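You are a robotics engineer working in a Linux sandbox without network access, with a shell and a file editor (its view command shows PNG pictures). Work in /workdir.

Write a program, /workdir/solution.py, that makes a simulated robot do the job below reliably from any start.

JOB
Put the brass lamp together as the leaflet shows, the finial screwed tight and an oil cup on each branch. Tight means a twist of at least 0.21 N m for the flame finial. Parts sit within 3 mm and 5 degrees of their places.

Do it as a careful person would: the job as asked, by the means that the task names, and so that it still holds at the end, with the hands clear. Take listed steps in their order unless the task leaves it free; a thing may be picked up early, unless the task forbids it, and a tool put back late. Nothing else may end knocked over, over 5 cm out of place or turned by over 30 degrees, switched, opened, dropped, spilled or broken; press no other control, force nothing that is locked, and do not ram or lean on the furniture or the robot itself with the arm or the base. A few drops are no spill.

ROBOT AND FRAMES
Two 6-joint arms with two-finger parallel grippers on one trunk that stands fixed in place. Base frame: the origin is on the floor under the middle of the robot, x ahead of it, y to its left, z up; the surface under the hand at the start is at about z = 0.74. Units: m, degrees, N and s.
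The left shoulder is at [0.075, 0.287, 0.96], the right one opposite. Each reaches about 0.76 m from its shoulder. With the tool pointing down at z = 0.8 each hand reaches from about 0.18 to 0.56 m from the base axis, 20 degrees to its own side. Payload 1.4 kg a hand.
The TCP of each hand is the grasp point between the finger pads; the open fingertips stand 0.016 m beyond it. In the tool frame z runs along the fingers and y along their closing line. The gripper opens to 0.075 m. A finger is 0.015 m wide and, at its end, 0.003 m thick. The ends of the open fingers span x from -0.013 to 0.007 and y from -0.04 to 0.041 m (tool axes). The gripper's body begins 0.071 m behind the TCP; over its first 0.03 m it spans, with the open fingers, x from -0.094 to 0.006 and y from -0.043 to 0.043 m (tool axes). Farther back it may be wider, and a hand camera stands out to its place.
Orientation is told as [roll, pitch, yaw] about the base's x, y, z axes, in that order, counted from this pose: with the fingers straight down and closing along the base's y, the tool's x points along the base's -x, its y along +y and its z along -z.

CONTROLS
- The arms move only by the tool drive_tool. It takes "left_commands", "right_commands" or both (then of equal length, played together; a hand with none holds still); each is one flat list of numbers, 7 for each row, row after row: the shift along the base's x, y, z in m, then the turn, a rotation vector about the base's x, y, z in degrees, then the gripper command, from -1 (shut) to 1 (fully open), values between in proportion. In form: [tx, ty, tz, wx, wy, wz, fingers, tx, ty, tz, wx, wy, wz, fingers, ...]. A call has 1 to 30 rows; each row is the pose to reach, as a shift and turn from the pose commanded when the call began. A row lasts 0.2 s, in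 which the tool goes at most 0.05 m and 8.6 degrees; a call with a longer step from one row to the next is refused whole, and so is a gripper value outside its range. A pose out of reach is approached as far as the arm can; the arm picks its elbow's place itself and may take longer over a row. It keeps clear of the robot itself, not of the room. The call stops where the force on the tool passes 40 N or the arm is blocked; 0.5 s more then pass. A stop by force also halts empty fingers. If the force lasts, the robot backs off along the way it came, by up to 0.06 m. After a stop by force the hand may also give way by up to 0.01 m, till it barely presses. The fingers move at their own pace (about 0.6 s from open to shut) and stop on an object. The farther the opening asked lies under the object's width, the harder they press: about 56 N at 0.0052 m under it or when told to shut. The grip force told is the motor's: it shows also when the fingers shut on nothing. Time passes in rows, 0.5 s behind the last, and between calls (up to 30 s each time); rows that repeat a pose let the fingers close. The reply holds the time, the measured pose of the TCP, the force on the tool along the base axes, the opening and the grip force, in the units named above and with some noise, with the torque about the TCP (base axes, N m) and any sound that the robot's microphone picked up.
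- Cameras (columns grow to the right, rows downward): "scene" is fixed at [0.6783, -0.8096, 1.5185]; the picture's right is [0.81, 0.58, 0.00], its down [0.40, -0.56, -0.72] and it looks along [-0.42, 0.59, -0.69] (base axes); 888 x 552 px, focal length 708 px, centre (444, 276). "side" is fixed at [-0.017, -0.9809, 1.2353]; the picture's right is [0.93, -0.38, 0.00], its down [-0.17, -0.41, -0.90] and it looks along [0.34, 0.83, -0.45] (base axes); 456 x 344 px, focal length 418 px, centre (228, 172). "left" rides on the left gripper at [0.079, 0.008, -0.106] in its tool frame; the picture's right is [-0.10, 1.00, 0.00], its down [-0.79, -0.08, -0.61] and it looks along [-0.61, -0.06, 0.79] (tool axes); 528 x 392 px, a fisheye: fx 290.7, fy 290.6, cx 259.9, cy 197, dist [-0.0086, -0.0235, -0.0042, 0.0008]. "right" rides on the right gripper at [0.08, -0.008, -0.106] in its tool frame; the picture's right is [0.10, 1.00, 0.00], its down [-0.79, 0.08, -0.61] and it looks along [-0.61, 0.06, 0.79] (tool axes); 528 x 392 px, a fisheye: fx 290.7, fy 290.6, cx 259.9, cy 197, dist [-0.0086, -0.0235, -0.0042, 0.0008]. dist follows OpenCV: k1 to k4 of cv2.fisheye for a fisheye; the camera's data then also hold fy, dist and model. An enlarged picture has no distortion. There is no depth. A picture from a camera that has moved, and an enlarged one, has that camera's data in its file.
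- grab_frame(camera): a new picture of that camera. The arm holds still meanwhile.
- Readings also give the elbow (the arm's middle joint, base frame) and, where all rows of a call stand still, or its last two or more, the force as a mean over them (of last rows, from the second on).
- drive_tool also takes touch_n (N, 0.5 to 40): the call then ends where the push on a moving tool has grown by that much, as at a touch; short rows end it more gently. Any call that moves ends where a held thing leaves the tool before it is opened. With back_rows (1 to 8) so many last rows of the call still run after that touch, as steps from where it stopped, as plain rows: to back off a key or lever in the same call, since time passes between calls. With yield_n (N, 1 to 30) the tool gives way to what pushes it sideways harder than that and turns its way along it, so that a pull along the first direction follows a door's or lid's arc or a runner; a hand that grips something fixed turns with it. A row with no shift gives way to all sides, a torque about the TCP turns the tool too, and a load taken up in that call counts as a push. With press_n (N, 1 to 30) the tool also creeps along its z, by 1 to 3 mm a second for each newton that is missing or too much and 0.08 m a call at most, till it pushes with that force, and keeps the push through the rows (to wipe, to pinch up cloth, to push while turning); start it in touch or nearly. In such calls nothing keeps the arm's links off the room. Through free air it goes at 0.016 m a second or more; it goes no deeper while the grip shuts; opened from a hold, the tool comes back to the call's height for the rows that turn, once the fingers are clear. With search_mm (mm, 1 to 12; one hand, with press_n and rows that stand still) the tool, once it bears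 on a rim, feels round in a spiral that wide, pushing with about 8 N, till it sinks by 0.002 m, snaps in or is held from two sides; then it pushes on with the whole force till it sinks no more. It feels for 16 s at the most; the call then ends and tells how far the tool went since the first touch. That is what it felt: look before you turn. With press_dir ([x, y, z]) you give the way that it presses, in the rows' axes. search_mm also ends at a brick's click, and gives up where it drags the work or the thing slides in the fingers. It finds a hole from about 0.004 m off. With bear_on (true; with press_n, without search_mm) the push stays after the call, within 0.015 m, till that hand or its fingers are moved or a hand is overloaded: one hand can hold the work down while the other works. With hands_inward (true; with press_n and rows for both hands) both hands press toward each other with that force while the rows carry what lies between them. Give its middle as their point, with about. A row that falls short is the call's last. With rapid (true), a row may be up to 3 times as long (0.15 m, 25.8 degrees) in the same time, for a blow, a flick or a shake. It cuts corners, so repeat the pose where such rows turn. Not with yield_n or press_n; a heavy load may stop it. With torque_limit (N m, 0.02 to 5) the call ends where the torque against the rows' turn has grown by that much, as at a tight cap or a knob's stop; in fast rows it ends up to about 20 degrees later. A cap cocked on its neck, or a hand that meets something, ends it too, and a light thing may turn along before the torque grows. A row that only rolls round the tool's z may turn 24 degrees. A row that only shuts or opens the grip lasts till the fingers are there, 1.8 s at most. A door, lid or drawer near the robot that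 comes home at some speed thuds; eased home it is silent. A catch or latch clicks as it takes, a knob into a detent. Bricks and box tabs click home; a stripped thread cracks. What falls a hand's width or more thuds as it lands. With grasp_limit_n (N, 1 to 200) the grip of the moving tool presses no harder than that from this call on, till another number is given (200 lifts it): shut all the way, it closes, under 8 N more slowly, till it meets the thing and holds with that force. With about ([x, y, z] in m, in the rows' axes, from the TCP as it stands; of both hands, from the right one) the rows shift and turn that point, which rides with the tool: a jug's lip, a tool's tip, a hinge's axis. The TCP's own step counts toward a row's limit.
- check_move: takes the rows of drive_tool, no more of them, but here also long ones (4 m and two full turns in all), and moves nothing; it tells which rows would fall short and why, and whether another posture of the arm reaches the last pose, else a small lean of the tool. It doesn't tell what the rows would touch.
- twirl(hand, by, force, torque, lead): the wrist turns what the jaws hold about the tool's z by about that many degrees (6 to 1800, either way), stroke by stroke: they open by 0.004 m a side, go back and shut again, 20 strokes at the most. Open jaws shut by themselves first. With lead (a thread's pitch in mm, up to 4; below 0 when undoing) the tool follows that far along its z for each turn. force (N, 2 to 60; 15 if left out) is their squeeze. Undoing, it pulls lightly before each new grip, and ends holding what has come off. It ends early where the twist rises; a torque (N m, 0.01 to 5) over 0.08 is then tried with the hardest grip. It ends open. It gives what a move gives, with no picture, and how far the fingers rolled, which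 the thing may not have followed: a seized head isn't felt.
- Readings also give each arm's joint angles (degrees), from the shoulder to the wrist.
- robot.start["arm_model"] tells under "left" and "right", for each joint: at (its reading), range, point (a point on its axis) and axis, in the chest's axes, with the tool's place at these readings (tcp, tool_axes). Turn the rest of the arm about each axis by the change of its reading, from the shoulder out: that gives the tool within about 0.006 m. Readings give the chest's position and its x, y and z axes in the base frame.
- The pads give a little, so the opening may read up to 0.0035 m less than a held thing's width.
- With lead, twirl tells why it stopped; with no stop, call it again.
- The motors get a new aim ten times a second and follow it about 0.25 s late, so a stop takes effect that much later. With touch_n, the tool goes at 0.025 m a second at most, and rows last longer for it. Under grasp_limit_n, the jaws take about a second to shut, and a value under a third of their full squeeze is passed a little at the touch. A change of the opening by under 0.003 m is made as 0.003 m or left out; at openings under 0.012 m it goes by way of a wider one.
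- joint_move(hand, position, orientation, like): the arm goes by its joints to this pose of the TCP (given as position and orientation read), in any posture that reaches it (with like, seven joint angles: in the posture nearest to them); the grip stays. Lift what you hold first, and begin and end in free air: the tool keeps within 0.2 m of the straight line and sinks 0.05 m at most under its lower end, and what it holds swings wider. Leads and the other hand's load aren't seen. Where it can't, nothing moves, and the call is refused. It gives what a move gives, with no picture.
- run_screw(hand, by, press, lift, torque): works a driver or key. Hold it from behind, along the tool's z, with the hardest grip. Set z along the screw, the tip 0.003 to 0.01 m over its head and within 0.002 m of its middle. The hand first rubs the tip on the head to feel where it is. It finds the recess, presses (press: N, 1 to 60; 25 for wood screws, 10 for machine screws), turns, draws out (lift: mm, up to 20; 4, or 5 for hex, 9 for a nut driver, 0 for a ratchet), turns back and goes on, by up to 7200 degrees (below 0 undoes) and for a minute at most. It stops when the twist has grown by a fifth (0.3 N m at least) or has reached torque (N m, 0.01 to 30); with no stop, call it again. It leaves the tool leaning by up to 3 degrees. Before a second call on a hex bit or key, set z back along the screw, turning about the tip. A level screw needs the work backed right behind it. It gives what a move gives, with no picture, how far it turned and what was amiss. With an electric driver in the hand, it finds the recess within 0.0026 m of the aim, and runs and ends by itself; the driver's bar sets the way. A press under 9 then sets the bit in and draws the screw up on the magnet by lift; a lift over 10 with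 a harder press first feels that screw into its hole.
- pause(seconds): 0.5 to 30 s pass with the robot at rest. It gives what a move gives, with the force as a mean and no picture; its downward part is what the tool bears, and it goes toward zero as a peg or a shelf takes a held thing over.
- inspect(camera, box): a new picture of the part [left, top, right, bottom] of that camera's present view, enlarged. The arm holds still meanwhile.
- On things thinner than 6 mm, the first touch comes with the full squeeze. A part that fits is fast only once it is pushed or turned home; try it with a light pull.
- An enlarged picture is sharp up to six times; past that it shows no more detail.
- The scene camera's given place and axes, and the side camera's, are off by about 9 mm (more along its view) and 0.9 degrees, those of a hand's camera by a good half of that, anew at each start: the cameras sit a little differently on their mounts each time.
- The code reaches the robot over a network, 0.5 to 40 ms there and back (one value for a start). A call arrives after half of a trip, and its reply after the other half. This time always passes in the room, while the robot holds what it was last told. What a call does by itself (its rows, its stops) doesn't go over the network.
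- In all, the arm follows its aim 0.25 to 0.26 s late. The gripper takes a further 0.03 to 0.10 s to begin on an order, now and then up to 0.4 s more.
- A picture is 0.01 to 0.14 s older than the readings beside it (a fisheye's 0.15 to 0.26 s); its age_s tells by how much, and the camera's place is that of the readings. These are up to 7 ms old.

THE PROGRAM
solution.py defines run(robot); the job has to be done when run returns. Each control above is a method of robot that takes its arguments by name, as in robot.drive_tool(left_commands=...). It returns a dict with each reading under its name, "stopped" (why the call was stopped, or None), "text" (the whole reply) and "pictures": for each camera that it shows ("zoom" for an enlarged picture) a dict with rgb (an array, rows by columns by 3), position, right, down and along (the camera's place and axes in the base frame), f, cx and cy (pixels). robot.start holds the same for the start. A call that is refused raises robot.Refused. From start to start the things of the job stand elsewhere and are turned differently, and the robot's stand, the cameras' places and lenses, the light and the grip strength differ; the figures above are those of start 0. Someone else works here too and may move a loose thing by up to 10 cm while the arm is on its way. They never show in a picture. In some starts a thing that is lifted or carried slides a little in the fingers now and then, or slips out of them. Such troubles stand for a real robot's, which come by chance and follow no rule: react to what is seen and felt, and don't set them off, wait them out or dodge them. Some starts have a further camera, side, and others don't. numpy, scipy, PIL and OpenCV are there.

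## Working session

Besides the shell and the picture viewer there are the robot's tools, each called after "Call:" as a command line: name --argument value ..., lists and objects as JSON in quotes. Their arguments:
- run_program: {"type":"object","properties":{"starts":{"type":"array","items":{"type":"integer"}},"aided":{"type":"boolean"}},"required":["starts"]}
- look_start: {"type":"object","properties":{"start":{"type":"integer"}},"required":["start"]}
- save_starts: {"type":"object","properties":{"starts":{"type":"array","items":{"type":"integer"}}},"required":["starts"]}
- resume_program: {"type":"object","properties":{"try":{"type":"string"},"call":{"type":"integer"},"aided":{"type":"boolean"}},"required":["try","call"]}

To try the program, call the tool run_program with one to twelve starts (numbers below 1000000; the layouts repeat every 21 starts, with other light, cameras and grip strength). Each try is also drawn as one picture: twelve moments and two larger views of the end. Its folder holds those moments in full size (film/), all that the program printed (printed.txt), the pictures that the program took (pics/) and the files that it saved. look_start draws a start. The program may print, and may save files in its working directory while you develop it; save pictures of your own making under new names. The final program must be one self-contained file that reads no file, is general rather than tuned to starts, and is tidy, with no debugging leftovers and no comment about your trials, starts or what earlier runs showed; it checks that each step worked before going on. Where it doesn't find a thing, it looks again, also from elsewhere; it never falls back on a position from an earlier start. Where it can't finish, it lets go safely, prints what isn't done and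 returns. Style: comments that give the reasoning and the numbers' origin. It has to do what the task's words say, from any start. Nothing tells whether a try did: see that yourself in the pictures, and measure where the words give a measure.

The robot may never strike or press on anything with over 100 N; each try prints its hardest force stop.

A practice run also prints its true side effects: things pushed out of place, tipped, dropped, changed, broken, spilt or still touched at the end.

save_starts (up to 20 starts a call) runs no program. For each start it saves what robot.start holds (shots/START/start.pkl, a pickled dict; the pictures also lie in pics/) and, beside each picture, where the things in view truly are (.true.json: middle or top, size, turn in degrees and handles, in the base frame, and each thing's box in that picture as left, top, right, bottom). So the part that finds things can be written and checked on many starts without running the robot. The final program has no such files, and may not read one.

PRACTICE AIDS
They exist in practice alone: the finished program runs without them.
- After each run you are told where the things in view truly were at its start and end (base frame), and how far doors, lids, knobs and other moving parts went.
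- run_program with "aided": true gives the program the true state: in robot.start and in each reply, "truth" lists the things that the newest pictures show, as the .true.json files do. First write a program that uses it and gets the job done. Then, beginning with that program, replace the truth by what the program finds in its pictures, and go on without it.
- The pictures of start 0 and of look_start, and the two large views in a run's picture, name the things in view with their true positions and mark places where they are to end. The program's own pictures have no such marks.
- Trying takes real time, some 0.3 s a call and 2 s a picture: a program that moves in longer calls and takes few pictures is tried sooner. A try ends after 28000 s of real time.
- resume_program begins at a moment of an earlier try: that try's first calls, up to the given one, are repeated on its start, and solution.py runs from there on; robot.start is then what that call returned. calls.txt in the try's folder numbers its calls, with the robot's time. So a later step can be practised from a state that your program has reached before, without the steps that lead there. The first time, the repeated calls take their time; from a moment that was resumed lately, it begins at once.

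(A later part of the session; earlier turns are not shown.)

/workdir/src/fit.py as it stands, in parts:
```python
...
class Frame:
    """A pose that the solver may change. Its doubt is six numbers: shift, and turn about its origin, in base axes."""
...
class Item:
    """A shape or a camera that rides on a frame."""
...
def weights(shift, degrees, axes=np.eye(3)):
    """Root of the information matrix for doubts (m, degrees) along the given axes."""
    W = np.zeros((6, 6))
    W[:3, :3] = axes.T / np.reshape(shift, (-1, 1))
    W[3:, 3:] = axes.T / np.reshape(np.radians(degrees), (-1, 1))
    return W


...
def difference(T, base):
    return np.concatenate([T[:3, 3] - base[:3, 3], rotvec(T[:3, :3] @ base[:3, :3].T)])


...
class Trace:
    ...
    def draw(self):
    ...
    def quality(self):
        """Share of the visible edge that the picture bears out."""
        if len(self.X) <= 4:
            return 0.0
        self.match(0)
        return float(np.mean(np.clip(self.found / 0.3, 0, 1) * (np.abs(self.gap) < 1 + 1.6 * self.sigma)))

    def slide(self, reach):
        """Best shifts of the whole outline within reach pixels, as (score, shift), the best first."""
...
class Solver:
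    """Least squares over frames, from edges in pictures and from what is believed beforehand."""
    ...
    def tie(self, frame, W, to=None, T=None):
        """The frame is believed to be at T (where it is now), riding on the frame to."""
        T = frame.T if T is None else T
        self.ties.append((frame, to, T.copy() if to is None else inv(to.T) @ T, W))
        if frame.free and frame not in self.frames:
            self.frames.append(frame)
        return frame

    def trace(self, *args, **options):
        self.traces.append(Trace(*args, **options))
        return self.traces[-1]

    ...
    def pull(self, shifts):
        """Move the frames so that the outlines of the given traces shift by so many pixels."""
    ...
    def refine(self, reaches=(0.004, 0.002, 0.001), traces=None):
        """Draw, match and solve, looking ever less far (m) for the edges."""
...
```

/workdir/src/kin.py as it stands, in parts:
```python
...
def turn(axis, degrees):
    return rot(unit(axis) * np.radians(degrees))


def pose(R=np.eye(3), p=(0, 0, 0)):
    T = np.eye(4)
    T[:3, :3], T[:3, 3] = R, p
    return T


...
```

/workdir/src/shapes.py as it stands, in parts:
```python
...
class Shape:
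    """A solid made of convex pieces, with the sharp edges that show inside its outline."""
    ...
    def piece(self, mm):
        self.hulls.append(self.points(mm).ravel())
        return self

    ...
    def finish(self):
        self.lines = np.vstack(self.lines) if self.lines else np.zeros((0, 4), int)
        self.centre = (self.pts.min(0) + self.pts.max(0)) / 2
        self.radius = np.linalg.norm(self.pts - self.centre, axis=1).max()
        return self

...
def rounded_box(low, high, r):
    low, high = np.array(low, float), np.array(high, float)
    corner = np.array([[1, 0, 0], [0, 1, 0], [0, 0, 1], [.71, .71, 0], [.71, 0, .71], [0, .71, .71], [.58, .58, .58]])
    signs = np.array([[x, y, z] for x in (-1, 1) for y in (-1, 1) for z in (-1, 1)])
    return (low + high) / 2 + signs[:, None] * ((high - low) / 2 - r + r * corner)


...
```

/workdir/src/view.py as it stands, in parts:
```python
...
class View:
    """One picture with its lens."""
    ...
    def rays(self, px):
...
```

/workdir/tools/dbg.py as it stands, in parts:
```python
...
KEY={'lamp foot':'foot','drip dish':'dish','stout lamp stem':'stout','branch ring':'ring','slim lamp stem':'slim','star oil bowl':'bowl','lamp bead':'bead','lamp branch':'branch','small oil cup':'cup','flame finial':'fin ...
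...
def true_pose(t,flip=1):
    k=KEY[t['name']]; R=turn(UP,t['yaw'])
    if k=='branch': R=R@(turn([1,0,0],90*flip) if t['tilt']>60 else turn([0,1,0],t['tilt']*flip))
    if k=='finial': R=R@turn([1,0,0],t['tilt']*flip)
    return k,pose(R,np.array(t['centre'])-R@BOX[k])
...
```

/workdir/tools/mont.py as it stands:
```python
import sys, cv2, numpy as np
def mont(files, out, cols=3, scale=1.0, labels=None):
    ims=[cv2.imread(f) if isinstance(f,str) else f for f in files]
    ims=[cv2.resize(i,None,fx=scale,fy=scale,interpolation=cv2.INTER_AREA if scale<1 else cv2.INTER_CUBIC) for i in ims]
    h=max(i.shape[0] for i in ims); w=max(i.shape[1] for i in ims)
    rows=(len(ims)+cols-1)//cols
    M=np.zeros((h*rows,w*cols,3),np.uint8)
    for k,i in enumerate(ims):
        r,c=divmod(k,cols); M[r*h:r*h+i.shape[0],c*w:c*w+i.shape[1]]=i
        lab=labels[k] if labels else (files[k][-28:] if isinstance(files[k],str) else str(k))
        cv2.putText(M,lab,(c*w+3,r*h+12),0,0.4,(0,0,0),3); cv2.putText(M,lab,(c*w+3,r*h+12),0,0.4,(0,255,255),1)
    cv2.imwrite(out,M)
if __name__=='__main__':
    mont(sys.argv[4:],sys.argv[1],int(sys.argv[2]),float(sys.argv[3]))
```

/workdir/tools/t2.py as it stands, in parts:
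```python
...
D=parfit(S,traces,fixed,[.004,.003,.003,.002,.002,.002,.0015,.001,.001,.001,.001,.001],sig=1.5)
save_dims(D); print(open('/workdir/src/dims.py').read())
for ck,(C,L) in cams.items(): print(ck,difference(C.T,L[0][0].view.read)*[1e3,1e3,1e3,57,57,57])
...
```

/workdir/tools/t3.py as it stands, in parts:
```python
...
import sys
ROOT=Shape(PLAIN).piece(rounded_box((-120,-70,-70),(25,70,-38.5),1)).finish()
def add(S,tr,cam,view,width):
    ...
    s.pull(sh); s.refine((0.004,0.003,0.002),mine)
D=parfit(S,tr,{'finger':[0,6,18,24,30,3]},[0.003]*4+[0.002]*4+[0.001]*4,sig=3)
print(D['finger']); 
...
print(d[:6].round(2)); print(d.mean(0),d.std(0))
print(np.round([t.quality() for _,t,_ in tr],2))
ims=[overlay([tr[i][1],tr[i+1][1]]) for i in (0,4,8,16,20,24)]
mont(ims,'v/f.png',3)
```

View /workdir/v/f.png

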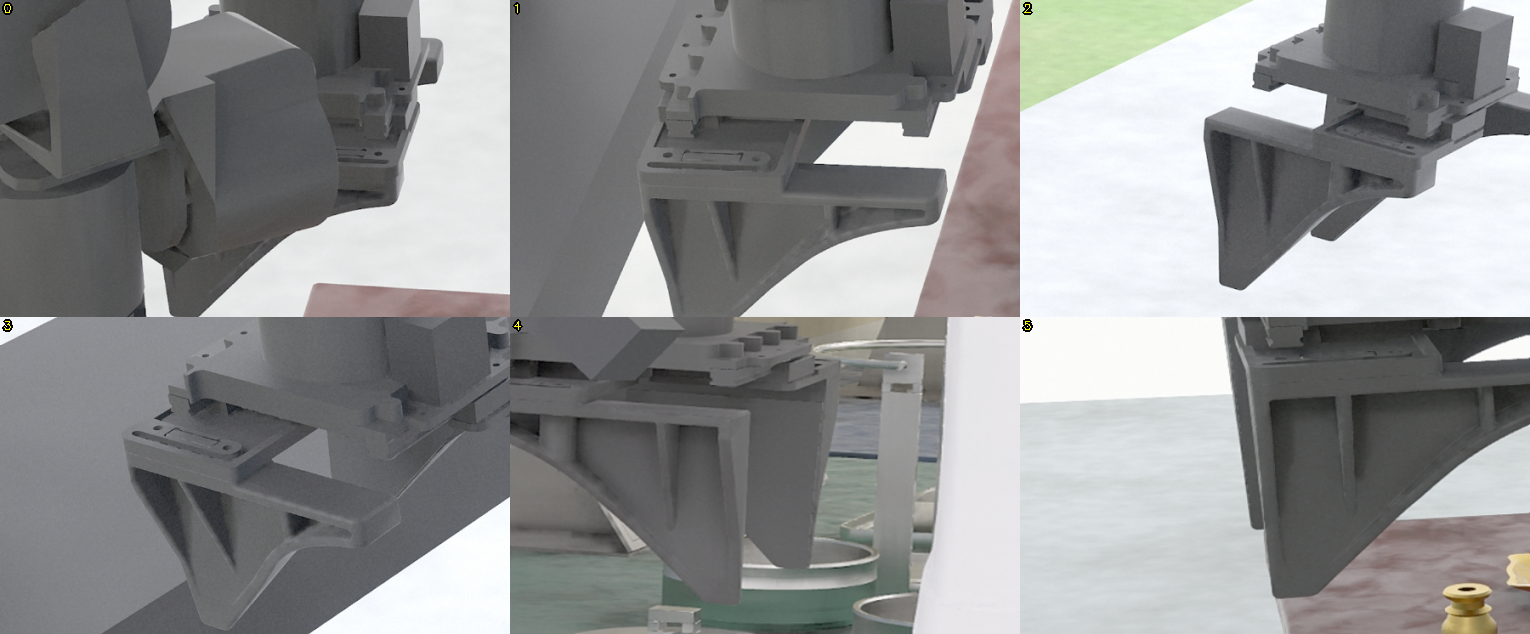

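```bash
cd /workdir; python - <<'E'
import re
s=open('src/dims.py').read()
s=re.sub(r" 'finger':.*\n"," 'finger': [(16, 4.5, -5, 0, 1.8, 1.8), (14, 5.8, -7, 0, 2.2, 2.2), (-3, 6.8, -21, 0, 6, 4), (-20, 7.5, -37, 0.3, 13, 6), (-42, 8.5, -62, 0.6, 22, 8), (-56, 9.5, -90, 1, 22, 14)],\n",s)
open('src/dims.py','w').write(s)
s=open('tools/t3.py').read()
s=s.replace("rounded_box((-120,-70,-70),(25,70,-38.5),1)","rounded_box((-120,-70,-70),(12,70,-47),1)")
open('tools/t3.py','w').write(s)
E
time python tools/t3.py 40
```

```text
[(16.0, 0.691, -2.286, 0.0, 2.356, 1.8), (14.0, 2.04, -5.56, -0.304, 0.671, 1.888), (-2.528, 5.993, -21.683, 0.155, 4.817, 4.053), (-20.0, 6.285, -36.567, 1.329, 9.164, 6.073), (-42.0, 6.123, -62.0, 1.183, 18.909, 8.0), (-56.0, 9.5, -90.0, 1.0, 22.0, 14.0)]
[[ 0.09 -7.09  3.65 -0.04  0.07 -0.03]
 [ 5.03 -4.31 -9.86 -0.47 -0.07  0.39]
 [-0.78 -0.34  3.09 -0.07  0.1   0.2 ]
 [-2.71  4.55  4.98 -0.34  0.11 -0.34]
 [ 1.28  8.32  0.86  0.39  0.03  0.32]
 [ 3.29  1.36 -4.04 -0.42  0.05  0.06]]
[ 0.1666  0.324  -1.3132 -0.0135 -0.0157  0.0076] [3.9846 3.3185 4.3063 0.2125 0.0685 0.1584]
[0.95 0.87 0.94 0.87 0.91 0.93 0.92 0.91 0.93 0.93 0.93 0.89 0.88 0.85 0.9  0.7  0.93 0.98 0.93 0.94 0.97 0.92 0.91 0.95 0.93 0.93 0.92 0.92 0.92 0.9  0.9
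 0.86 0.93 0.93 0.92 0.96 0.94 0.9  0.93 0.9  0.92 0.9  0.97 0.9  0.92 0.92 0.93 0.88 0.94 0.91 0.95 0.91 0.92 0.91 0.93 0.93 0.94 0.9  0.94 0.96 0.95 0.91
 0.91 0.96 0.93 0.91 0.95 0.86 0.94 0.9  0.94 0.91 0.92 0.92 0.94 0.89 0.77 0.88 0.76 0.94 0.95 0.93 0.94 0.93 0.94 0.82 0.98 0.93 0.96 0.98 0.91 0.97 0.93
 0.97 0.93 0.96 0.94 0.91 0.88 0.92 0.95 0.8  0.93 0.96 0.61 0.87 0.9  0.87 0.93 0.89 0.92 0.63 0.94 0.9  0.92 0.9  0.4  0.88 0.69 0.77 0.94 0.92 0.92 0.92
 0.87 0.95 0.91 0.93 0.95 0.82 0.98 0.9  0.65 0.61 0.87 0.9  0.58 0.8  0.9  0.93 0.93 0.91 0.93 0.92 0.92 0.93 0.9  0.97 0.95 0.83 0.91 0.93 0.94 0.87 0.9
 0.92 0.93 0.95 0.93 0.89 0.95 0.93 0.92 0.9  0.94 0.88 0.95 0.91 0.88 0.86 0.85 0.84 0.94 0.85 0.9  0.88 0.92 0.89 0.92 0.89 0.92 0.86 0.86 0.9  0.97 0.89
 0.66 0.97 0.93 0.91 0.88 0.91 0.93 0.91 0.89 0.88 0.94 0.92 0.89 0.87 0.91 0.87 0.9  0.91 0.88 0.9  0.88 0.88 0.9  0.92 0.92 0.94 0.85 0.9  0.88 0.92 0.89
 0.86 0.92 0.94 0.94 0.89 0.93 0.94 0.9  0.92 0.95 0.9  0.96 0.88 0.92 0.93 0.98 0.92 0.84 0.93 0.91 0.89 0.93 0.87 0.93 0.88 0.85 0.92 0.88 0.92 0.92 0.95
 0.9  0.92 0.93 0.91 0.94 0.91 0.88 0.91]
real	0m8.109s
user	0m7.357s
sys	0m0.638s
```

View /workdir/v/f.png

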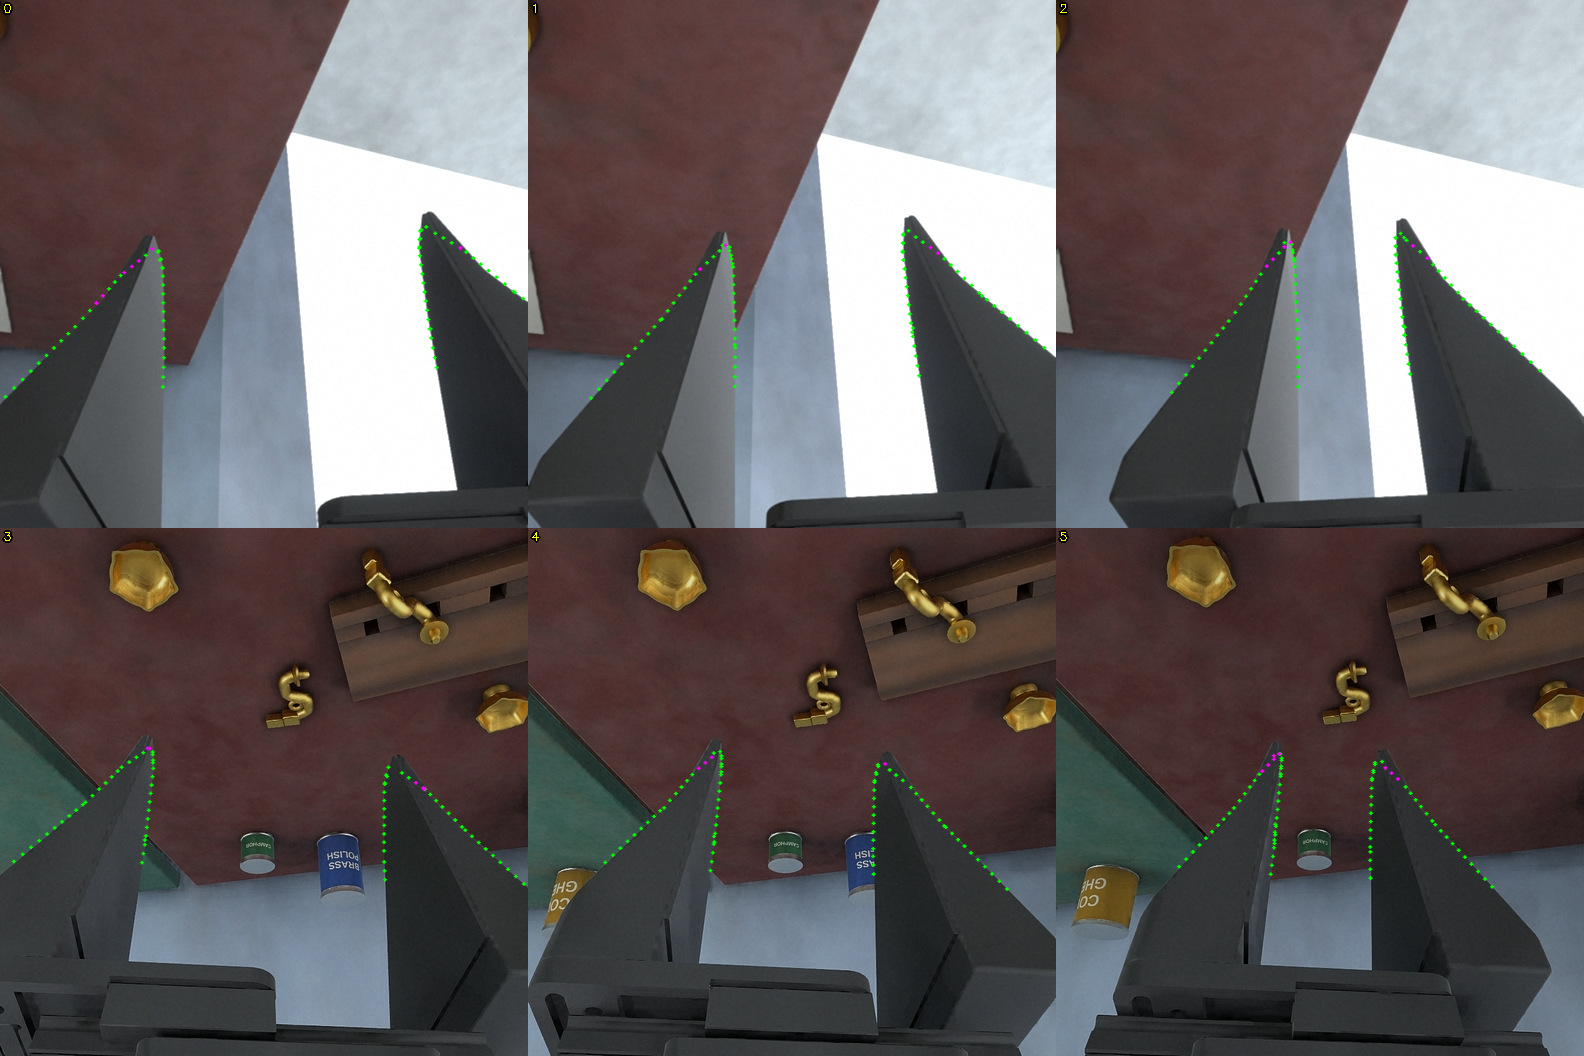

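```bash
cd /workdir; cat > tools/t4.py <<'E'
from dbg import *
things,out=pickle.load(open(f'runs/006_start3/hand.pkl','rb'))
F=[o for o in out if o['name']=='fingers' and o['side']=='left']
def ray(o,p,s=1.0):
    v=View(o['zoom']); M=inv(o['T'])@v.read
    return M[:3,3]*1000,v.rays(np.array(p)/s)@M[:3,:3].T
o=F[1]
c,a=ray(o,(292,348),1.5); _,b=ray(o,(572,324),1.5)
t=np.linalg.lstsq(np.stack([a,-b],1),[0,-52.2,0],rcond=None)[0]; L,R=c+a*t[0],c+b*t[1]; off=np.array([5,0,16])-(L+R)/2; print(off)
c=c+off
for name,p in (('notch',(199,678)),('notch',(711,651)),('kink',(232,445)),('kink',(648,413)),('k2',(18,690)),('k3',(0,750)),('k0',(283,350)),('k0',(580,326))):
    _,a=ray(o,p,1.5)
    # plane x = 5.5 - 0.055*(z-16)
    t=(5.5-0.05*(c[2]-16)-c[0])/(a[0]+0.05*a[2]); print(name,c+a*t)
for name,p,y in (('back',(306,385),-25),('back',(564,372),25),('back',(310,500),-25.3),('back',(574,500),25.3),('back',(310,700),-25.5),('back',(606,700),25.5)):
    _,a=ray(o,p,1.5); print(name,c+a*(y-c[1])/a[1])
E
python tools/t4.py
```

```text
[-0.2068 -7.0119  4.1892]
notch [  9.0898 -27.2215 -55.7966]
notch [  9.0963  27.1817 -55.926 ]
kink [  6.9971 -31.6741 -13.9413]
kink [  6.9821  31.9419 -13.641 ]
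k2 [  9.1032 -47.481  -56.0632]
k3 [  9.4537 -46.2869 -63.0744]
k0 [  5.5773 -27.5007  14.4548]
k0 [ 5.5816 27.2105 14.3679]
back [ -3.9565 -25.      16.1371]
back [-5.4167 25.     15.7928]
back [-19.4395 -25.3      0.0094]
back [-26.069   25.3      1.8102]
back [-37.832  -25.5    -30.5004]
back [-41.941   25.5    -30.9218]
```

```bash
cd /workdir; python - <<'E'
import re
s=open('src/dims.py').read()
s=re.sub(r" 'finger':.*\n"," 'finger': [(16, 4.8, -5, 0, 1.8, 1.8), (14.4, 5.6, -7, 0.05, 2.3, 2.3), (-13.8, 7.0, -31, 0.9, 5.9, 4), (-35, 8.05, -53, 1.55, 13.05, 6), (-56, 9.1, -85, 2.2, 20.2, 10)],\n",s)
open('src/dims.py','w').write(s)
s=open('tools/t3.py').read()
s=s.replace("{'finger':[0,6,18,24,30,3]},[0.003]*4+[0.002]*4+[0.001]*4,sig=3","{'finger':[0,6,18,24,3]},[0.002]*2+[0.001]*6,sig=0.5").replace("-47)","-50)").replace("print(np.round([t.quality() for _,t,_ in tr],2))","print(np.percentile([t.quality() for _,t,_ in tr],[2,10,50]))")
s=s.replace("mont(ims,'v/f.png',3)","mont([i[150:] for i in ims],'v/f.png',3)")
open('tools/t3.py','w').write(s)
E
time python tools/t3.py 40
```

```text
[(16.0, 4.793, -4.657, 0.0, 1.8, 1.8), (14.4, 6.33, -6.327, -0.237, 2.719, 2.315), (-12.918, 6.591, -30.898, 0.691, 6.584, 4.005), (-35.0, 6.904, -52.971, 1.972, 14.285, 6.0), (-56.0, 8.217, -85.0, 2.885, 20.795, 10.0)]
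[[ -0.05  -7.29   3.24  -0.08   0.15  -0.12]
 [  4.65  -4.22 -10.76  -0.37   0.24   0.33]
 [ -0.89  -0.59   2.57  -0.18   0.22   0.15]
 [ -2.96   4.57   4.39  -0.33   0.33  -0.36]
 [  1.28   7.68   0.41   0.21   0.06   0.13]
 [  3.46   1.49  -4.19  -0.41  -0.14   0.11]]
[ 0.4239  0.3476 -1.4482 -0.0154 -0.0224 -0.0043] [4.1905 3.2882 4.4578 0.2261 0.1303 0.1729]
[0.891  0.9545 1.    ]
real	0m6.218s
user	0m5.227s
sys	0m0.481s
```

View /workdir/v/f.png

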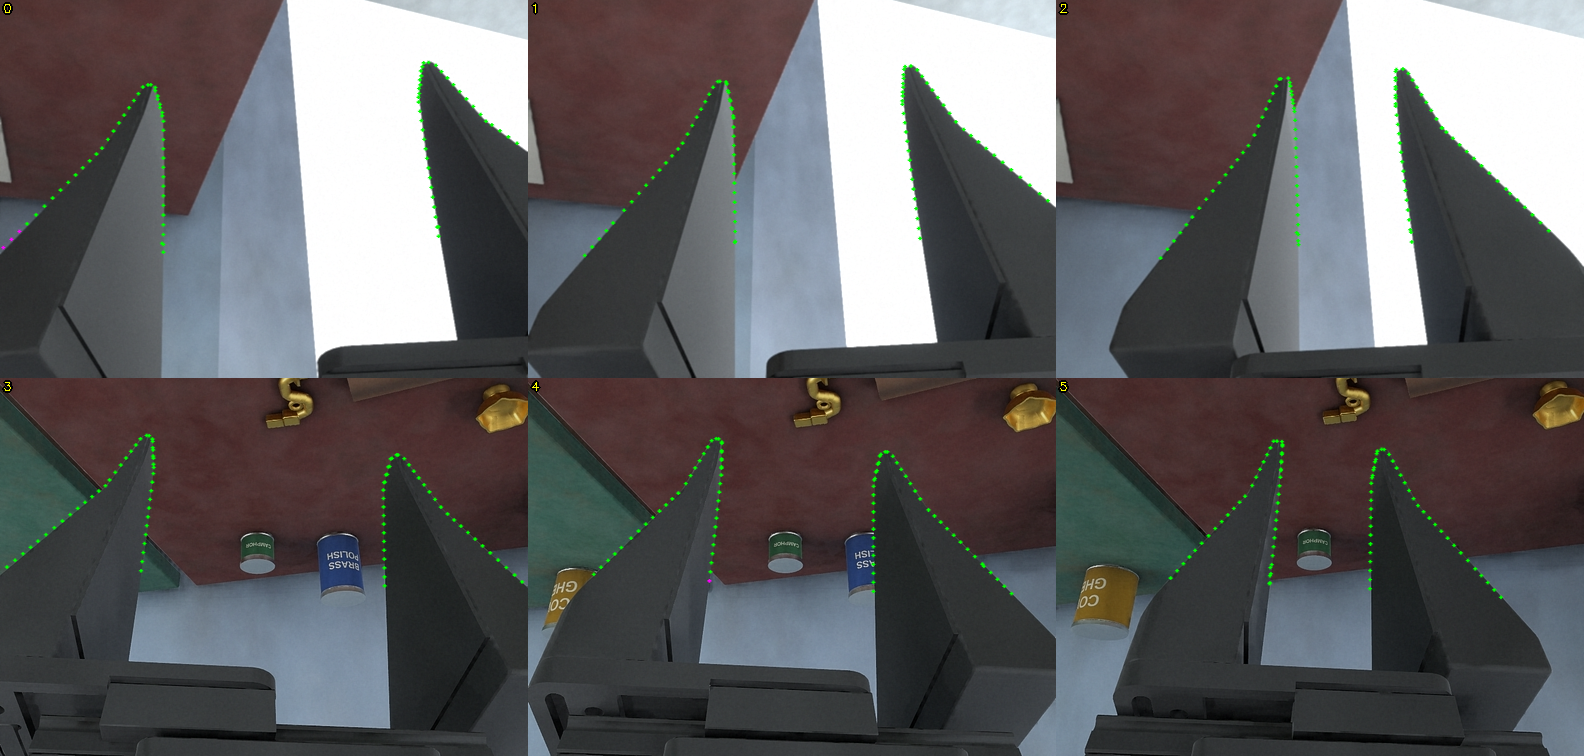

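```bash
cd /workdir; python tools/t3.py 40 save | head -1; cat tools/t2.py; python - <<'E'
import pickle
things,out=pickle.load(open('runs/006_start3/hand.pkl','rb'))
for t in things: print({k:v for k,v in t.items() if k not in('box',)})
E
```

```text
[(16.0, 4.793, -4.657, 0.0, 1.8, 1.8), (14.4, 6.33, -6.327, -0.237, 2.719, 2.315), (-12.918, 6.591, -30.898, 0.691, 6.584, 4.005), (-35.0, 6.904, -52.971, 1.972, 14.285, 6.0), (-56.0, 8.217, -85.0, 2.885, 20.795, 10.0)]
from parfit import *
recs=pickle.load(open('/workdir/v/recs.pkl','rb'))
S=Solver(); cams={}; bodies={}; traces=[]
for r in recs:
    if r['q']<0.6: continue
    V=View(r['pic']); th=json.load(open(f'/workdir/shots/{r["s"]}/pics/000_scene.true.json'))['things']
    t=min(th,key=lambda t:np.linalg.norm(np.array(t['centre'])-apply(r['B'],BOX[r['k']]))+(KEY[t['name']]!=r['k']))
    key=(r['s'],tuple(t['centre']))
    if key not in bodies:
        k,T=true_pose(t,-1 if (r['k']=='branch' and t['tilt']<10) else 1)
        if k in('cup','bowl'): T[:3,:3]=turn(UP,54)@T[:3,:3]
        if t['tilt']: B=S.tie(Frame(r['B']),weights(.004,3))
        else:
            if k in('cup','bowl'): T[:2,3]=r['B'][:2,3]
            B=S.tie(Frame(T),weights([.003,.003,.0001] if k in('cup','bowl') else [.0003,.0003,.0001],[.1,.1,2]))
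        bodies[key]=B
    B=bodies[key]; Cfit=B.T@inv(r['B'])@r['C']
    if r['cam'] in('scene','side'):
        ck=(r['s'],r['cam'])
        if ck not in cams: cams[ck]=(S.tie(Frame(V.read),weights(.01,1)),[])
        C=cams[ck][0]
    else: C=S.tie(Frame(Cfit),weights(.01,3))
    tr=Trace(Item(V,C),Item(SHAPE[r['k']],B),[],count=200,slack=0.0002); traces.append((r['k'],tr,0))
    if r['cam'] in('scene','side'): cams[ck][1].append((tr,Cfit))
    if r['k']=='foot': traces.append(('rod',Trace(tr.camera,Item(SHAPE['rod'],B),[tr.thing],count=100),0))
for ck,(C,L) in cams.items():
    s=Solver(); s.tie(C,weights(.01,1)); sh=[]
    for tr,Cf in L:
        t2=Trace(tr.camera,Item(tr.shape,Frame(tr.thing.T,False)),[]); t2.draw()
        c=apply(tr.thing.T,tr.shape.centre); sh.append((t2,t2.view.project(apply(inv(Cf),c))-t2.view.project(apply(inv(C.T),c))))
    s.pull(sh)
fixed={'foot':[],'rod':[1,3,5,9],'dish':[1,13,15],'stout':[1],'slim':[1],'ring':[1],'bead':[1,7],'bowl':[1,19],'cup':[1,16],'finial':[1],'branch':[2]}
D=parfit(S,traces,fixed,[.004,.003,.003,.002,.002,.002,.0015,.001,.001,.001,.001,.001],sig=1.5)
save_dims(D); print(open('/workdir/src/dims.py').read())
for ck,(C,L) in cams.items(): print(ck,difference(C.T,L[0][0].view.read)*[1e3,1e3,1e3,57,57,57])
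sel=[(k,t) for k,t,_ in traces if k in('foot','bowl','cup','finial')][::2]
print({k:np.round(np.median([t.quality() for kk,t,_ in traces if kk==k and t.draw() and not t.probe(4)]),2) for k in D if k!='finger'})
mont([overlay([t],crop=330) for k,t in sel[:6]+sel[-12:]],'/workdir/v/a.png',6,1)
for (s,c),B in bodies.items():
    if c[2] in(.753,.754): print(s,c,(np.array(c)-B.T[:3,3])@B.T[:3,:3]*1000)
{'name': 'lamp foot', 'centre': [0.388, -0.106, 0.849], 'size': [0.15, 0.15, 0.219], 'yaw': -93.0, 'tilt': 0, 'foot_top_z': [0.74, 0.959]}
{'name': 'drip dish', 'centre': [0.544, 0.038, 0.75], 'size': [0.102, 0.097, 0.02], 'yaw': 101.0, 'tilt': 0, 'foot_top_z': [0.74, 0.76]}
{'name': 'stout lamp stem', 'centre': [0.269, 0.068, 0.76], 'size': [0.04, 0.035, 0.04], 'yaw': -4.0, 'tilt': 0, 'foot_top_z': [0.74, 0.78]}
{'name': 'branch ring', 'centre': [0.423, 0.243, 0.749], 'size': [0.057, 0.057, 0.018], 'yaw': -14.0, 'tilt': 0, 'foot_top_z': [0.74, 0.758]}
{'name': 'slim lamp stem', 'centre': [0.562, 0.239, 0.765], 'size': [0.027, 0.023, 0.05], 'yaw': -179.0, 'tilt': 0, 'foot_top_z': [0.74, 0.79]}
{'name': 'star oil bowl', 'centre': [0.378, 0.083, 0.753], 'size': [0.097, 0.092, 0.026], 'yaw': 62.0, 'tilt': 0, 'foot_top_z': [0.74, 0.766]}
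{'name': 'lamp bead', 'centre': [0.337, 0.239, 0.747], 'size': [0.03, 0.03, 0.014], 'yaw': 76.0, 'tilt': 0, 'foot_top_z': [0.74, 0.754]}
{'name': 'lamp branch', 'centre': [0.537, -0.107, 0.748], 'size': [0.076, 0.02, 0.049], 'yaw': 19.0, 'tilt': 90, 'foot_top_z': [0.736, 0.761]}
{'name': 'small oil cup', 'centre': [0.255, -0.103, 0.754], 'size': [0.047, 0.047, 0.028], 'yaw': -10.0, 'tilt': 0, 'foot_top_z': [0.74, 0.768]}
{'name': 'lamp branch', 'centre': [0.425, -0.348, 0.767], 'size': [0.076, 0.02, 0.049], 'yaw': 39.0, 'tilt': 3, 'foot_top_z': [0.74, 0.794]}
{'name': 'small oil cup', 'centre': [0.287, -0.303, 0.754], 'size': [0.047, 0.047, 0.028], 'yaw': -62.0, 'tilt': 0, 'foot_top_z': [0.74, 0.768]}
{'name': 'lamp branch', 'centre': [0.515, -0.454, 0.748], 'size': [0.076, 0.02, 0.049], 'yaw': 174.0, 'tilt': 90, 'foot_top_z': [0.736, 0.761]}
{'name': 'small oil cup', 'centre': [0.359, -0.522, 0.754], 'size': [0.047, 0.047, 0.028], 'yaw': 75.0, 'tilt': 0, 'foot_top_z': [0.74, 0.768]}
{'name': 'lamp branch', 'centre': [0.299, -0.413, 0.748], 'size': [0.076, 0.02, 0.049], 'yaw': -30.0, 'tilt': 90, 'foot_top_z': [0.736, 0.761]}
{'name': 'small oil cup', 'centre': [0.571, -0.264, 0.754], 'size': [0.047, 0.047, 0.028], 'yaw': 66.0, 'tilt': 0, 'foot_top_z': [0.74, 0.768]}
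{'name': 'flame finial', 'centre': [0.311, -0.229, 0.749], 'size': [0.032, 0.026, 0.06], 'yaw': -97.0, 'tilt': 101, 'foot_top_z': [0.727, 0.771]}
```

```bash
cd /workdir; cat >> tools/dbg.py <<'E'
def rest(up,z,yaw_R):
    pass
def true_item(t):
    k=KEY[t['name']]
    k,T=true_pose(t,-1 if (k=='branch' and t['tilt']<10) else 1)
    if k in('cup','bowl'): T[:3,:3]=turn(UP,54)@T[:3,:3]
    return k,T
E
cat > tools/t5.py <<'E'
from dbg import *
ROOT=Shape(PLAIN).piece(rounded_box((-120,-70,-70),(12,70,-50),1)).finish()
def hand_items(hand,width):
    return [Item(SHAPE['finger'],hand,pose(p=[0,width/2,0])),Item(SHAPE['thumb'],hand,pose(p=[0,-width/2,0])),Item(ROOT,hand)]
res=[]
for st in (3,7,16):
    things,out=pickle.load(open(f'runs/006_start{st}/hand.pkl','rb'))
    items=[Item(SHAPE[k],Frame(T,False)) for k,T in map(true_item,things) if k not in('branch','finial')]
    for side in SIDES:
        F=[o for o in out if o['name']=='fingers' and o['side']==side]
        M=inv(F[0]['T'])@View(F[0]['fish']).read
        S=Solver(); cam=S.tie(Frame(M),weights(.004,.3)); h=Frame(np.eye(4),False)
        for o in F[:4]:
            it=hand_items(h,o['width'])
            for v in ('fish','zoom'):
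                for f in it[:2]: S.trace(Item(View(o[v]),cam),f,it)
        S.pull([(t,t.slide(30)[0][1]) for t in S.traces[:2] if t.draw()]); S.refine((.004,.003,.002,.001))
        for o in [o for o in out if o['side']==side and o['name']!='fingers']+F[:1]:
            s=Solver(); H=s.tie(Frame(o['T']),weights(.01,4)); it=hand_items(H,o['width']); v=View(o['fish'])
            tr=[s.trace(Item(v,H,cam.T),i,items+it) for i in items]; tr=[t for t in tr if t.draw() and t.share>.6 and t.scale>600]
            if len(tr)<3: continue
            c=[(t,t.slide(50)) for t in tr]
            best=None
            for t,L in c:
                sh=L[0][1]; inl=[(u,min(K,key=lambda k:np.linalg.norm(k[1]-sh))[1]) for u,K in c]; inl=[(u,k) for u,k in inl if np.linalg.norm(k-sh)<14]
                if best is None or len(inl)>len(best): best=inl
            s.pull(best); s.refine((.008,.005,.003,.002,.001),tr); q=[t.quality() for t in tr]
            d=difference(H.T,o['T']); 
            if np.median(q)>.7:
                res.append((st,side,o['q'],o['T'],H.T,o['cmd']))
                print(st,side[0],o['q'].round(0),(d[:3]*1000).round(1),np.degrees(d[3:]@o['T'][:3,:3]).round(1),len(tr),np.round(np.median(q),2))
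pickle.dump(res,open('v/armerr.pkl','wb'))
E
python tools/t5.py
```

```text
3 l [ 48.  23. 104.  52.  90.  -0.] [ -5.9 -13.1  -0.2] [-0.6 -4.4 -2.3] 4 0.89
3 l [10. 45. 73. 69. 90.  1.] [ 0.8 -2.4 -3.2] [-0.1 -4.9 -2.7] 4 0.84
3 l [ 10.  21. 119.  23.  90.   1.] [ 0.1 -2.2  5.8] [-0.1 -4.8 -2.9] 3 0.79
3 l [ 11.   4. 148.  -9.  91.   2.] [-2.7 -2.6 12. ] [-0.3 -4.7 -2.6] 5 0.84
3 l [ 14.  27. 103.  57.  90.   1.] [ 0.7 -4.7 -1.9] [-0.4 -4.9 -2.5] 5 0.76
3 l [ 14.   5. 139.  19.  90.   1.] [-0.9 -3.9  6.2] [-0.4 -4.9 -2.6] 5 0.77
3 l [-24.  -2. 101.  68.  89.  -3.] [2.1 8.4 5. ] [-0.5 -3.8 -2.4] 3 0.99
3 r [ -1.   7. 127.  46.  90.   0.] [-1.3  1.7  2.4] [-1.1 -0.8  1.7] 4 0.88
7 l [ 10.  23. 127. -15.  90.   0.] [-1.9  0.1  3.9] [-1.1 -1.4  2.2] 3 0.93
7 l [ 10.  22. 108.  49.  90.  -0.] [ 1.2 -0.3  0.6] [-1.5 -1.7  2.4] 6 0.94
7 l [  9.   1. 145.  10.  90.  -0.] [0.5 0.5 1.8] [-1.4 -1.7  2.2] 7 0.9
7 l [-21.  40.  78.  71.  90.   1.] [ 0.  -0.1  0.3] [-1.5 -1.9  2.1] 5 0.92
7 l [-21.  16. 121.  28.  90.   1.] [-1.9  0.9  0.4] [-0.7 -1.5  2. ] 5 0.88
7 l [-20.  -4. 149.  -0.  91.   2.] [-3.   0.5  1.5] [-0.6 -1.6  1.7] 5 0.87
7 l [-11.  51.  63.  75.  90.   1.] [ 0.5  0.7 -0. ] [-1.4 -2.1  2.1] 6 0.92
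7 l [-11.   8. 143.  -6.  90.   1.] [-2.1  0.   2.2] [-1.  -1.6  1.8] 7 0.85
7 l [-24.   2.  98.  70.  89.  -4.] [-2.4  1.3  0.4] [-1.  -1.4  2.3] 5 0.93
7 r [19. 34. 89. 57. 90.  0.] [-0.4  0.4  1.1] [ 1.1 -0.7 -0.9] 4 0.89
7 r [ 18.  12. 130.  13.  90.  -0.] [-0.4 -0.5  0.7] [ 0.8 -0.5 -1.2] 5 0.94
7 r [ 18.  -3. 158. -20.  90.   0.] [-0.7 -2.2  1.2] [ 0.7 -0.4 -0.9] 5 0.91
7 r [  2.  10. 134.  11.  90.   0.] [-0.5 -0.5 -0.1] [ 0.4 -0.3 -1.1] 3 0.89
7 r [  2.  -4. 162. -23.  90.  -0.] [-1.1 -2.3  0.3] [ 0.  -0.4 -0.7] 3 0.89
16 l [26. 55. 60. 40. 90.  0.] [-1.1 -1.6  0.2] [-1.2 -1.2 -1.5] 4 0.87
16 l [ 26.  37. 104.  -5.  90.   0.] [-1.7 -0.2  1.7] [-1.2 -0.9 -1.6] 5 0.85
16 l [36. 34. 90. 56. 90. -0.] [ 0.8 -0.8 -0.2] [-1.6 -1.1 -1.8] 4 0.95
16 l [ 36.  13. 131.  12.  90.   0.] [-0.4  0.4  1.8] [-1.4 -1.1 -1.5] 5 0.96
16 l [ 36.  -1. 158. -22.  90.   0.] [-1.3  0.5  2.8] [-1.3 -1.2 -1.4] 6 0.91
16 l [ 8. 51. 68. 36. 90.  0.] [-0.3 -1.4  0.9] [-0.8 -0.9 -1.8] 4 0.84
16 l [  8.  34. 108.  -7.  90.   0.] [-2.5 -1.6  2.8] [-0.8 -0.9 -1.8] 4 0.89
16 l [14. 70. 24. 85. 90.  0.] [ 2.2 -0.3  0.1] [-1.1 -1.  -1.7] 4 0.91
16 l [ 14.  34. 101.  20.  90.   0.] [-1.   0.5  2.5] [-1.1 -0.9 -1.9] 4 0.75
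16 l [ 14.  20. 133. -17.  90.   0.] [-2.9  0.7  4.3] [-1.1 -1.  -1.8] 5 0.83
16 l [15. 31. 96. 53. 90. -0.] [0.7 0.1 1.2] [-1.2 -1.3 -1.8] 3 0.91
16 l [ 15.  10. 135.  10.  90.   0.] [-0.6  0.3  2.9] [-1.  -1.3 -1.7] 4 0.86
16 l [ 15.  -4. 162. -23.  90.   0.] [-1.3  1.2  3.7] [-0.9 -1.4 -1.7] 5 0.91
16 r [-21.  19. 111.  50.  90.  -0.] [-1.8  0.9  0.6] [ 1.  -0.7 -1.6] 4 0.95
16 r [-21.  -3. 147.  11.  90.  -0.] [-2.5  1.4  0.9] [ 0.8 -0.5 -1.4] 4 0.94
16 r [-21. -14. 160.  -1.  90.  -0.] [-3.3  1.8  0.6] [ 0.9  0.  -1.2] 3 0.94
16 r [ 0. 38. 86. 66. 90. -1.] [0.9 0.  0.4] [ 1.3 -1.2 -1.6] 5 0.97
16 r [  0.  14. 127.  23.  90.  -1.] [-1.7 -0.1  1.3] [ 1.2 -0.7 -1.6] 4 0.95
16 r [ -0.  -4. 154.  -6.  89.  -1.] [-2.4  0.7  1.5] [ 1.  -0.6 -1.6] 4 0.95
16 r [-26.   2.  97.  70.  89.  -6.] [-2.6  2.   1.2] [ 1.1 -0.4 -1.6] 4 0.98
```

```bash
cd /workdir; cat > tools/t6.py <<'E'
from dbg import *
from scipy.optimize import least_squares
res=pickle.load(open('v/armerr.pkl','rb'))
for key in sorted({r[:2] for r in res}):
    L=[r for r in res if r[:2]==key]
    if len(L)<5: continue
    for name,w in (('joints',[2]*6+[1e-4]*3+[.3]*3),('tool',[1e-3]*6+[5]*3+[3]*3),('both',[2]*6+[5]*3+[3]*3)):
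        def f(x,raw=False):
            out=[]
            for st,side,q,T,H,cmd in L:
                q=ik(side,T)[0]
                P=fk(side,q+x[:6])[0]@pose(rot(np.radians(x[9:])),x[6:9]/1000); d=difference(H,P)
                out.append(np.r_[d[:3]*1000,np.degrees(d[3:])])
            out=np.array(out)
            return out if raw else np.r_[(out/[.5,.5,.5,.25,.25,.25]).ravel(),x/np.array(w)]
        x=least_squares(f,np.zeros(12)).x
        print(key,name,x.round(1),f(x,True).std(0).round(2))
E
python tools/t6.py
```

```text
(3, 'left') joints [ 0.7 -2.9  3.3 -4.3  1.   3.  -0.   0.  -0.   0.3 -0.7 -0.2] [1.44 5.05 4.09 0.25 0.3  0.17]
(3, 'left') tool [ 0.   0.   0.  -0.  -0.   0.  -3.5 -3.1 -3.  -0.4 -4.6 -2.6] [1.32 5.09 4.28 0.2  0.36 0.16]
(3, 'left') both [  0.7  -0.1   1.6  -8.9   1.9   1.2  22.6  -3.  -14.    1.1   2.9  -1.9] [2.64 4.26 3.17 0.3  0.26 0.19]
(7, 'left') joints [ 0.6 -1.1  1.3 -1.3  1.1 -1.4  0.  -0.  -0.  -0.2 -0.5  0.1] [1.01 0.63 0.82 0.31 0.18 0.15]
(7, 'left') tool [ 0.   0.   0.  -0.   0.  -0.   0.   0.7 -1.5 -1.1 -1.6  2.1] [1.1  0.57 1.34 0.38 0.19 0.14]
(7, 'left') both [ 0.5 -0.7  1.  -1.5  1.9 -0.3  1.6 -2.  -1.4  0.6 -0.5  1.3] [1.03 0.58 0.69 0.32 0.17 0.15]
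(7, 'right') joints [ 0.7 -0.5  0.6 -0.5  1.4 -0.5  0.  -0.   0.  -0.4 -0.   0.1] [0.16 0.75 0.45 0.26 0.15 0.15]
(7, 'right') tool [ 0.   0.   0.   0.   0.  -0.   0.3 -0.9 -1.   0.6 -0.5 -0.9] [0.18 1.04 0.5  0.35 0.19 0.13]
(7, 'right') both [ 1.4 -0.6  0.7 -0.5  1.6 -0.3 -0.5 -3.8  0.4 -0.4 -0.1  0.5] [0.13 0.46 0.44 0.26 0.11 0.16]
(16, 'left') joints [ 0.4 -0.7  1.  -1.   1.4  2.  -0.   0.  -0.   0.  -0.3 -0.1] [0.79 0.6  1.57 0.19 0.19 0.11]
(16, 'left') tool [ 0.   0.   0.  -0.  -0.   0.  -0.7 -0.4 -2.1 -1.1 -1.1 -1.7] [0.84 0.83 1.42 0.21 0.19 0.1 ]
(16, 'left') both [ 0.4  0.1  0.4 -0.7  0.8  0.6 -1.3  0.7 -3.6 -0.5 -0.9 -1.5] [0.51 0.63 0.91 0.2  0.19 0.11]
(16, 'right') joints [ 0.6 -1.3  1.3 -1.   0.7 -0.8 -0.   0.  -0.   0.4  0.3 -0.2] [0.96 0.7  0.88 0.18 0.32 0.1 ]
(16, 'right') tool [-0.   0.   0.   0.   0.  -0.   1.6  0.4 -1.7  1.  -0.6 -1.5] [1.09 0.48 0.81 0.24 0.3  0.09]
(16, 'right') both [ 0.  -0.5  0.8 -0.3  2.2  0.1 -1.9  6.5 -1.7 -1.2 -0.7 -1.6] [0.91 0.43 0.54 0.25 0.29 0.09]
```

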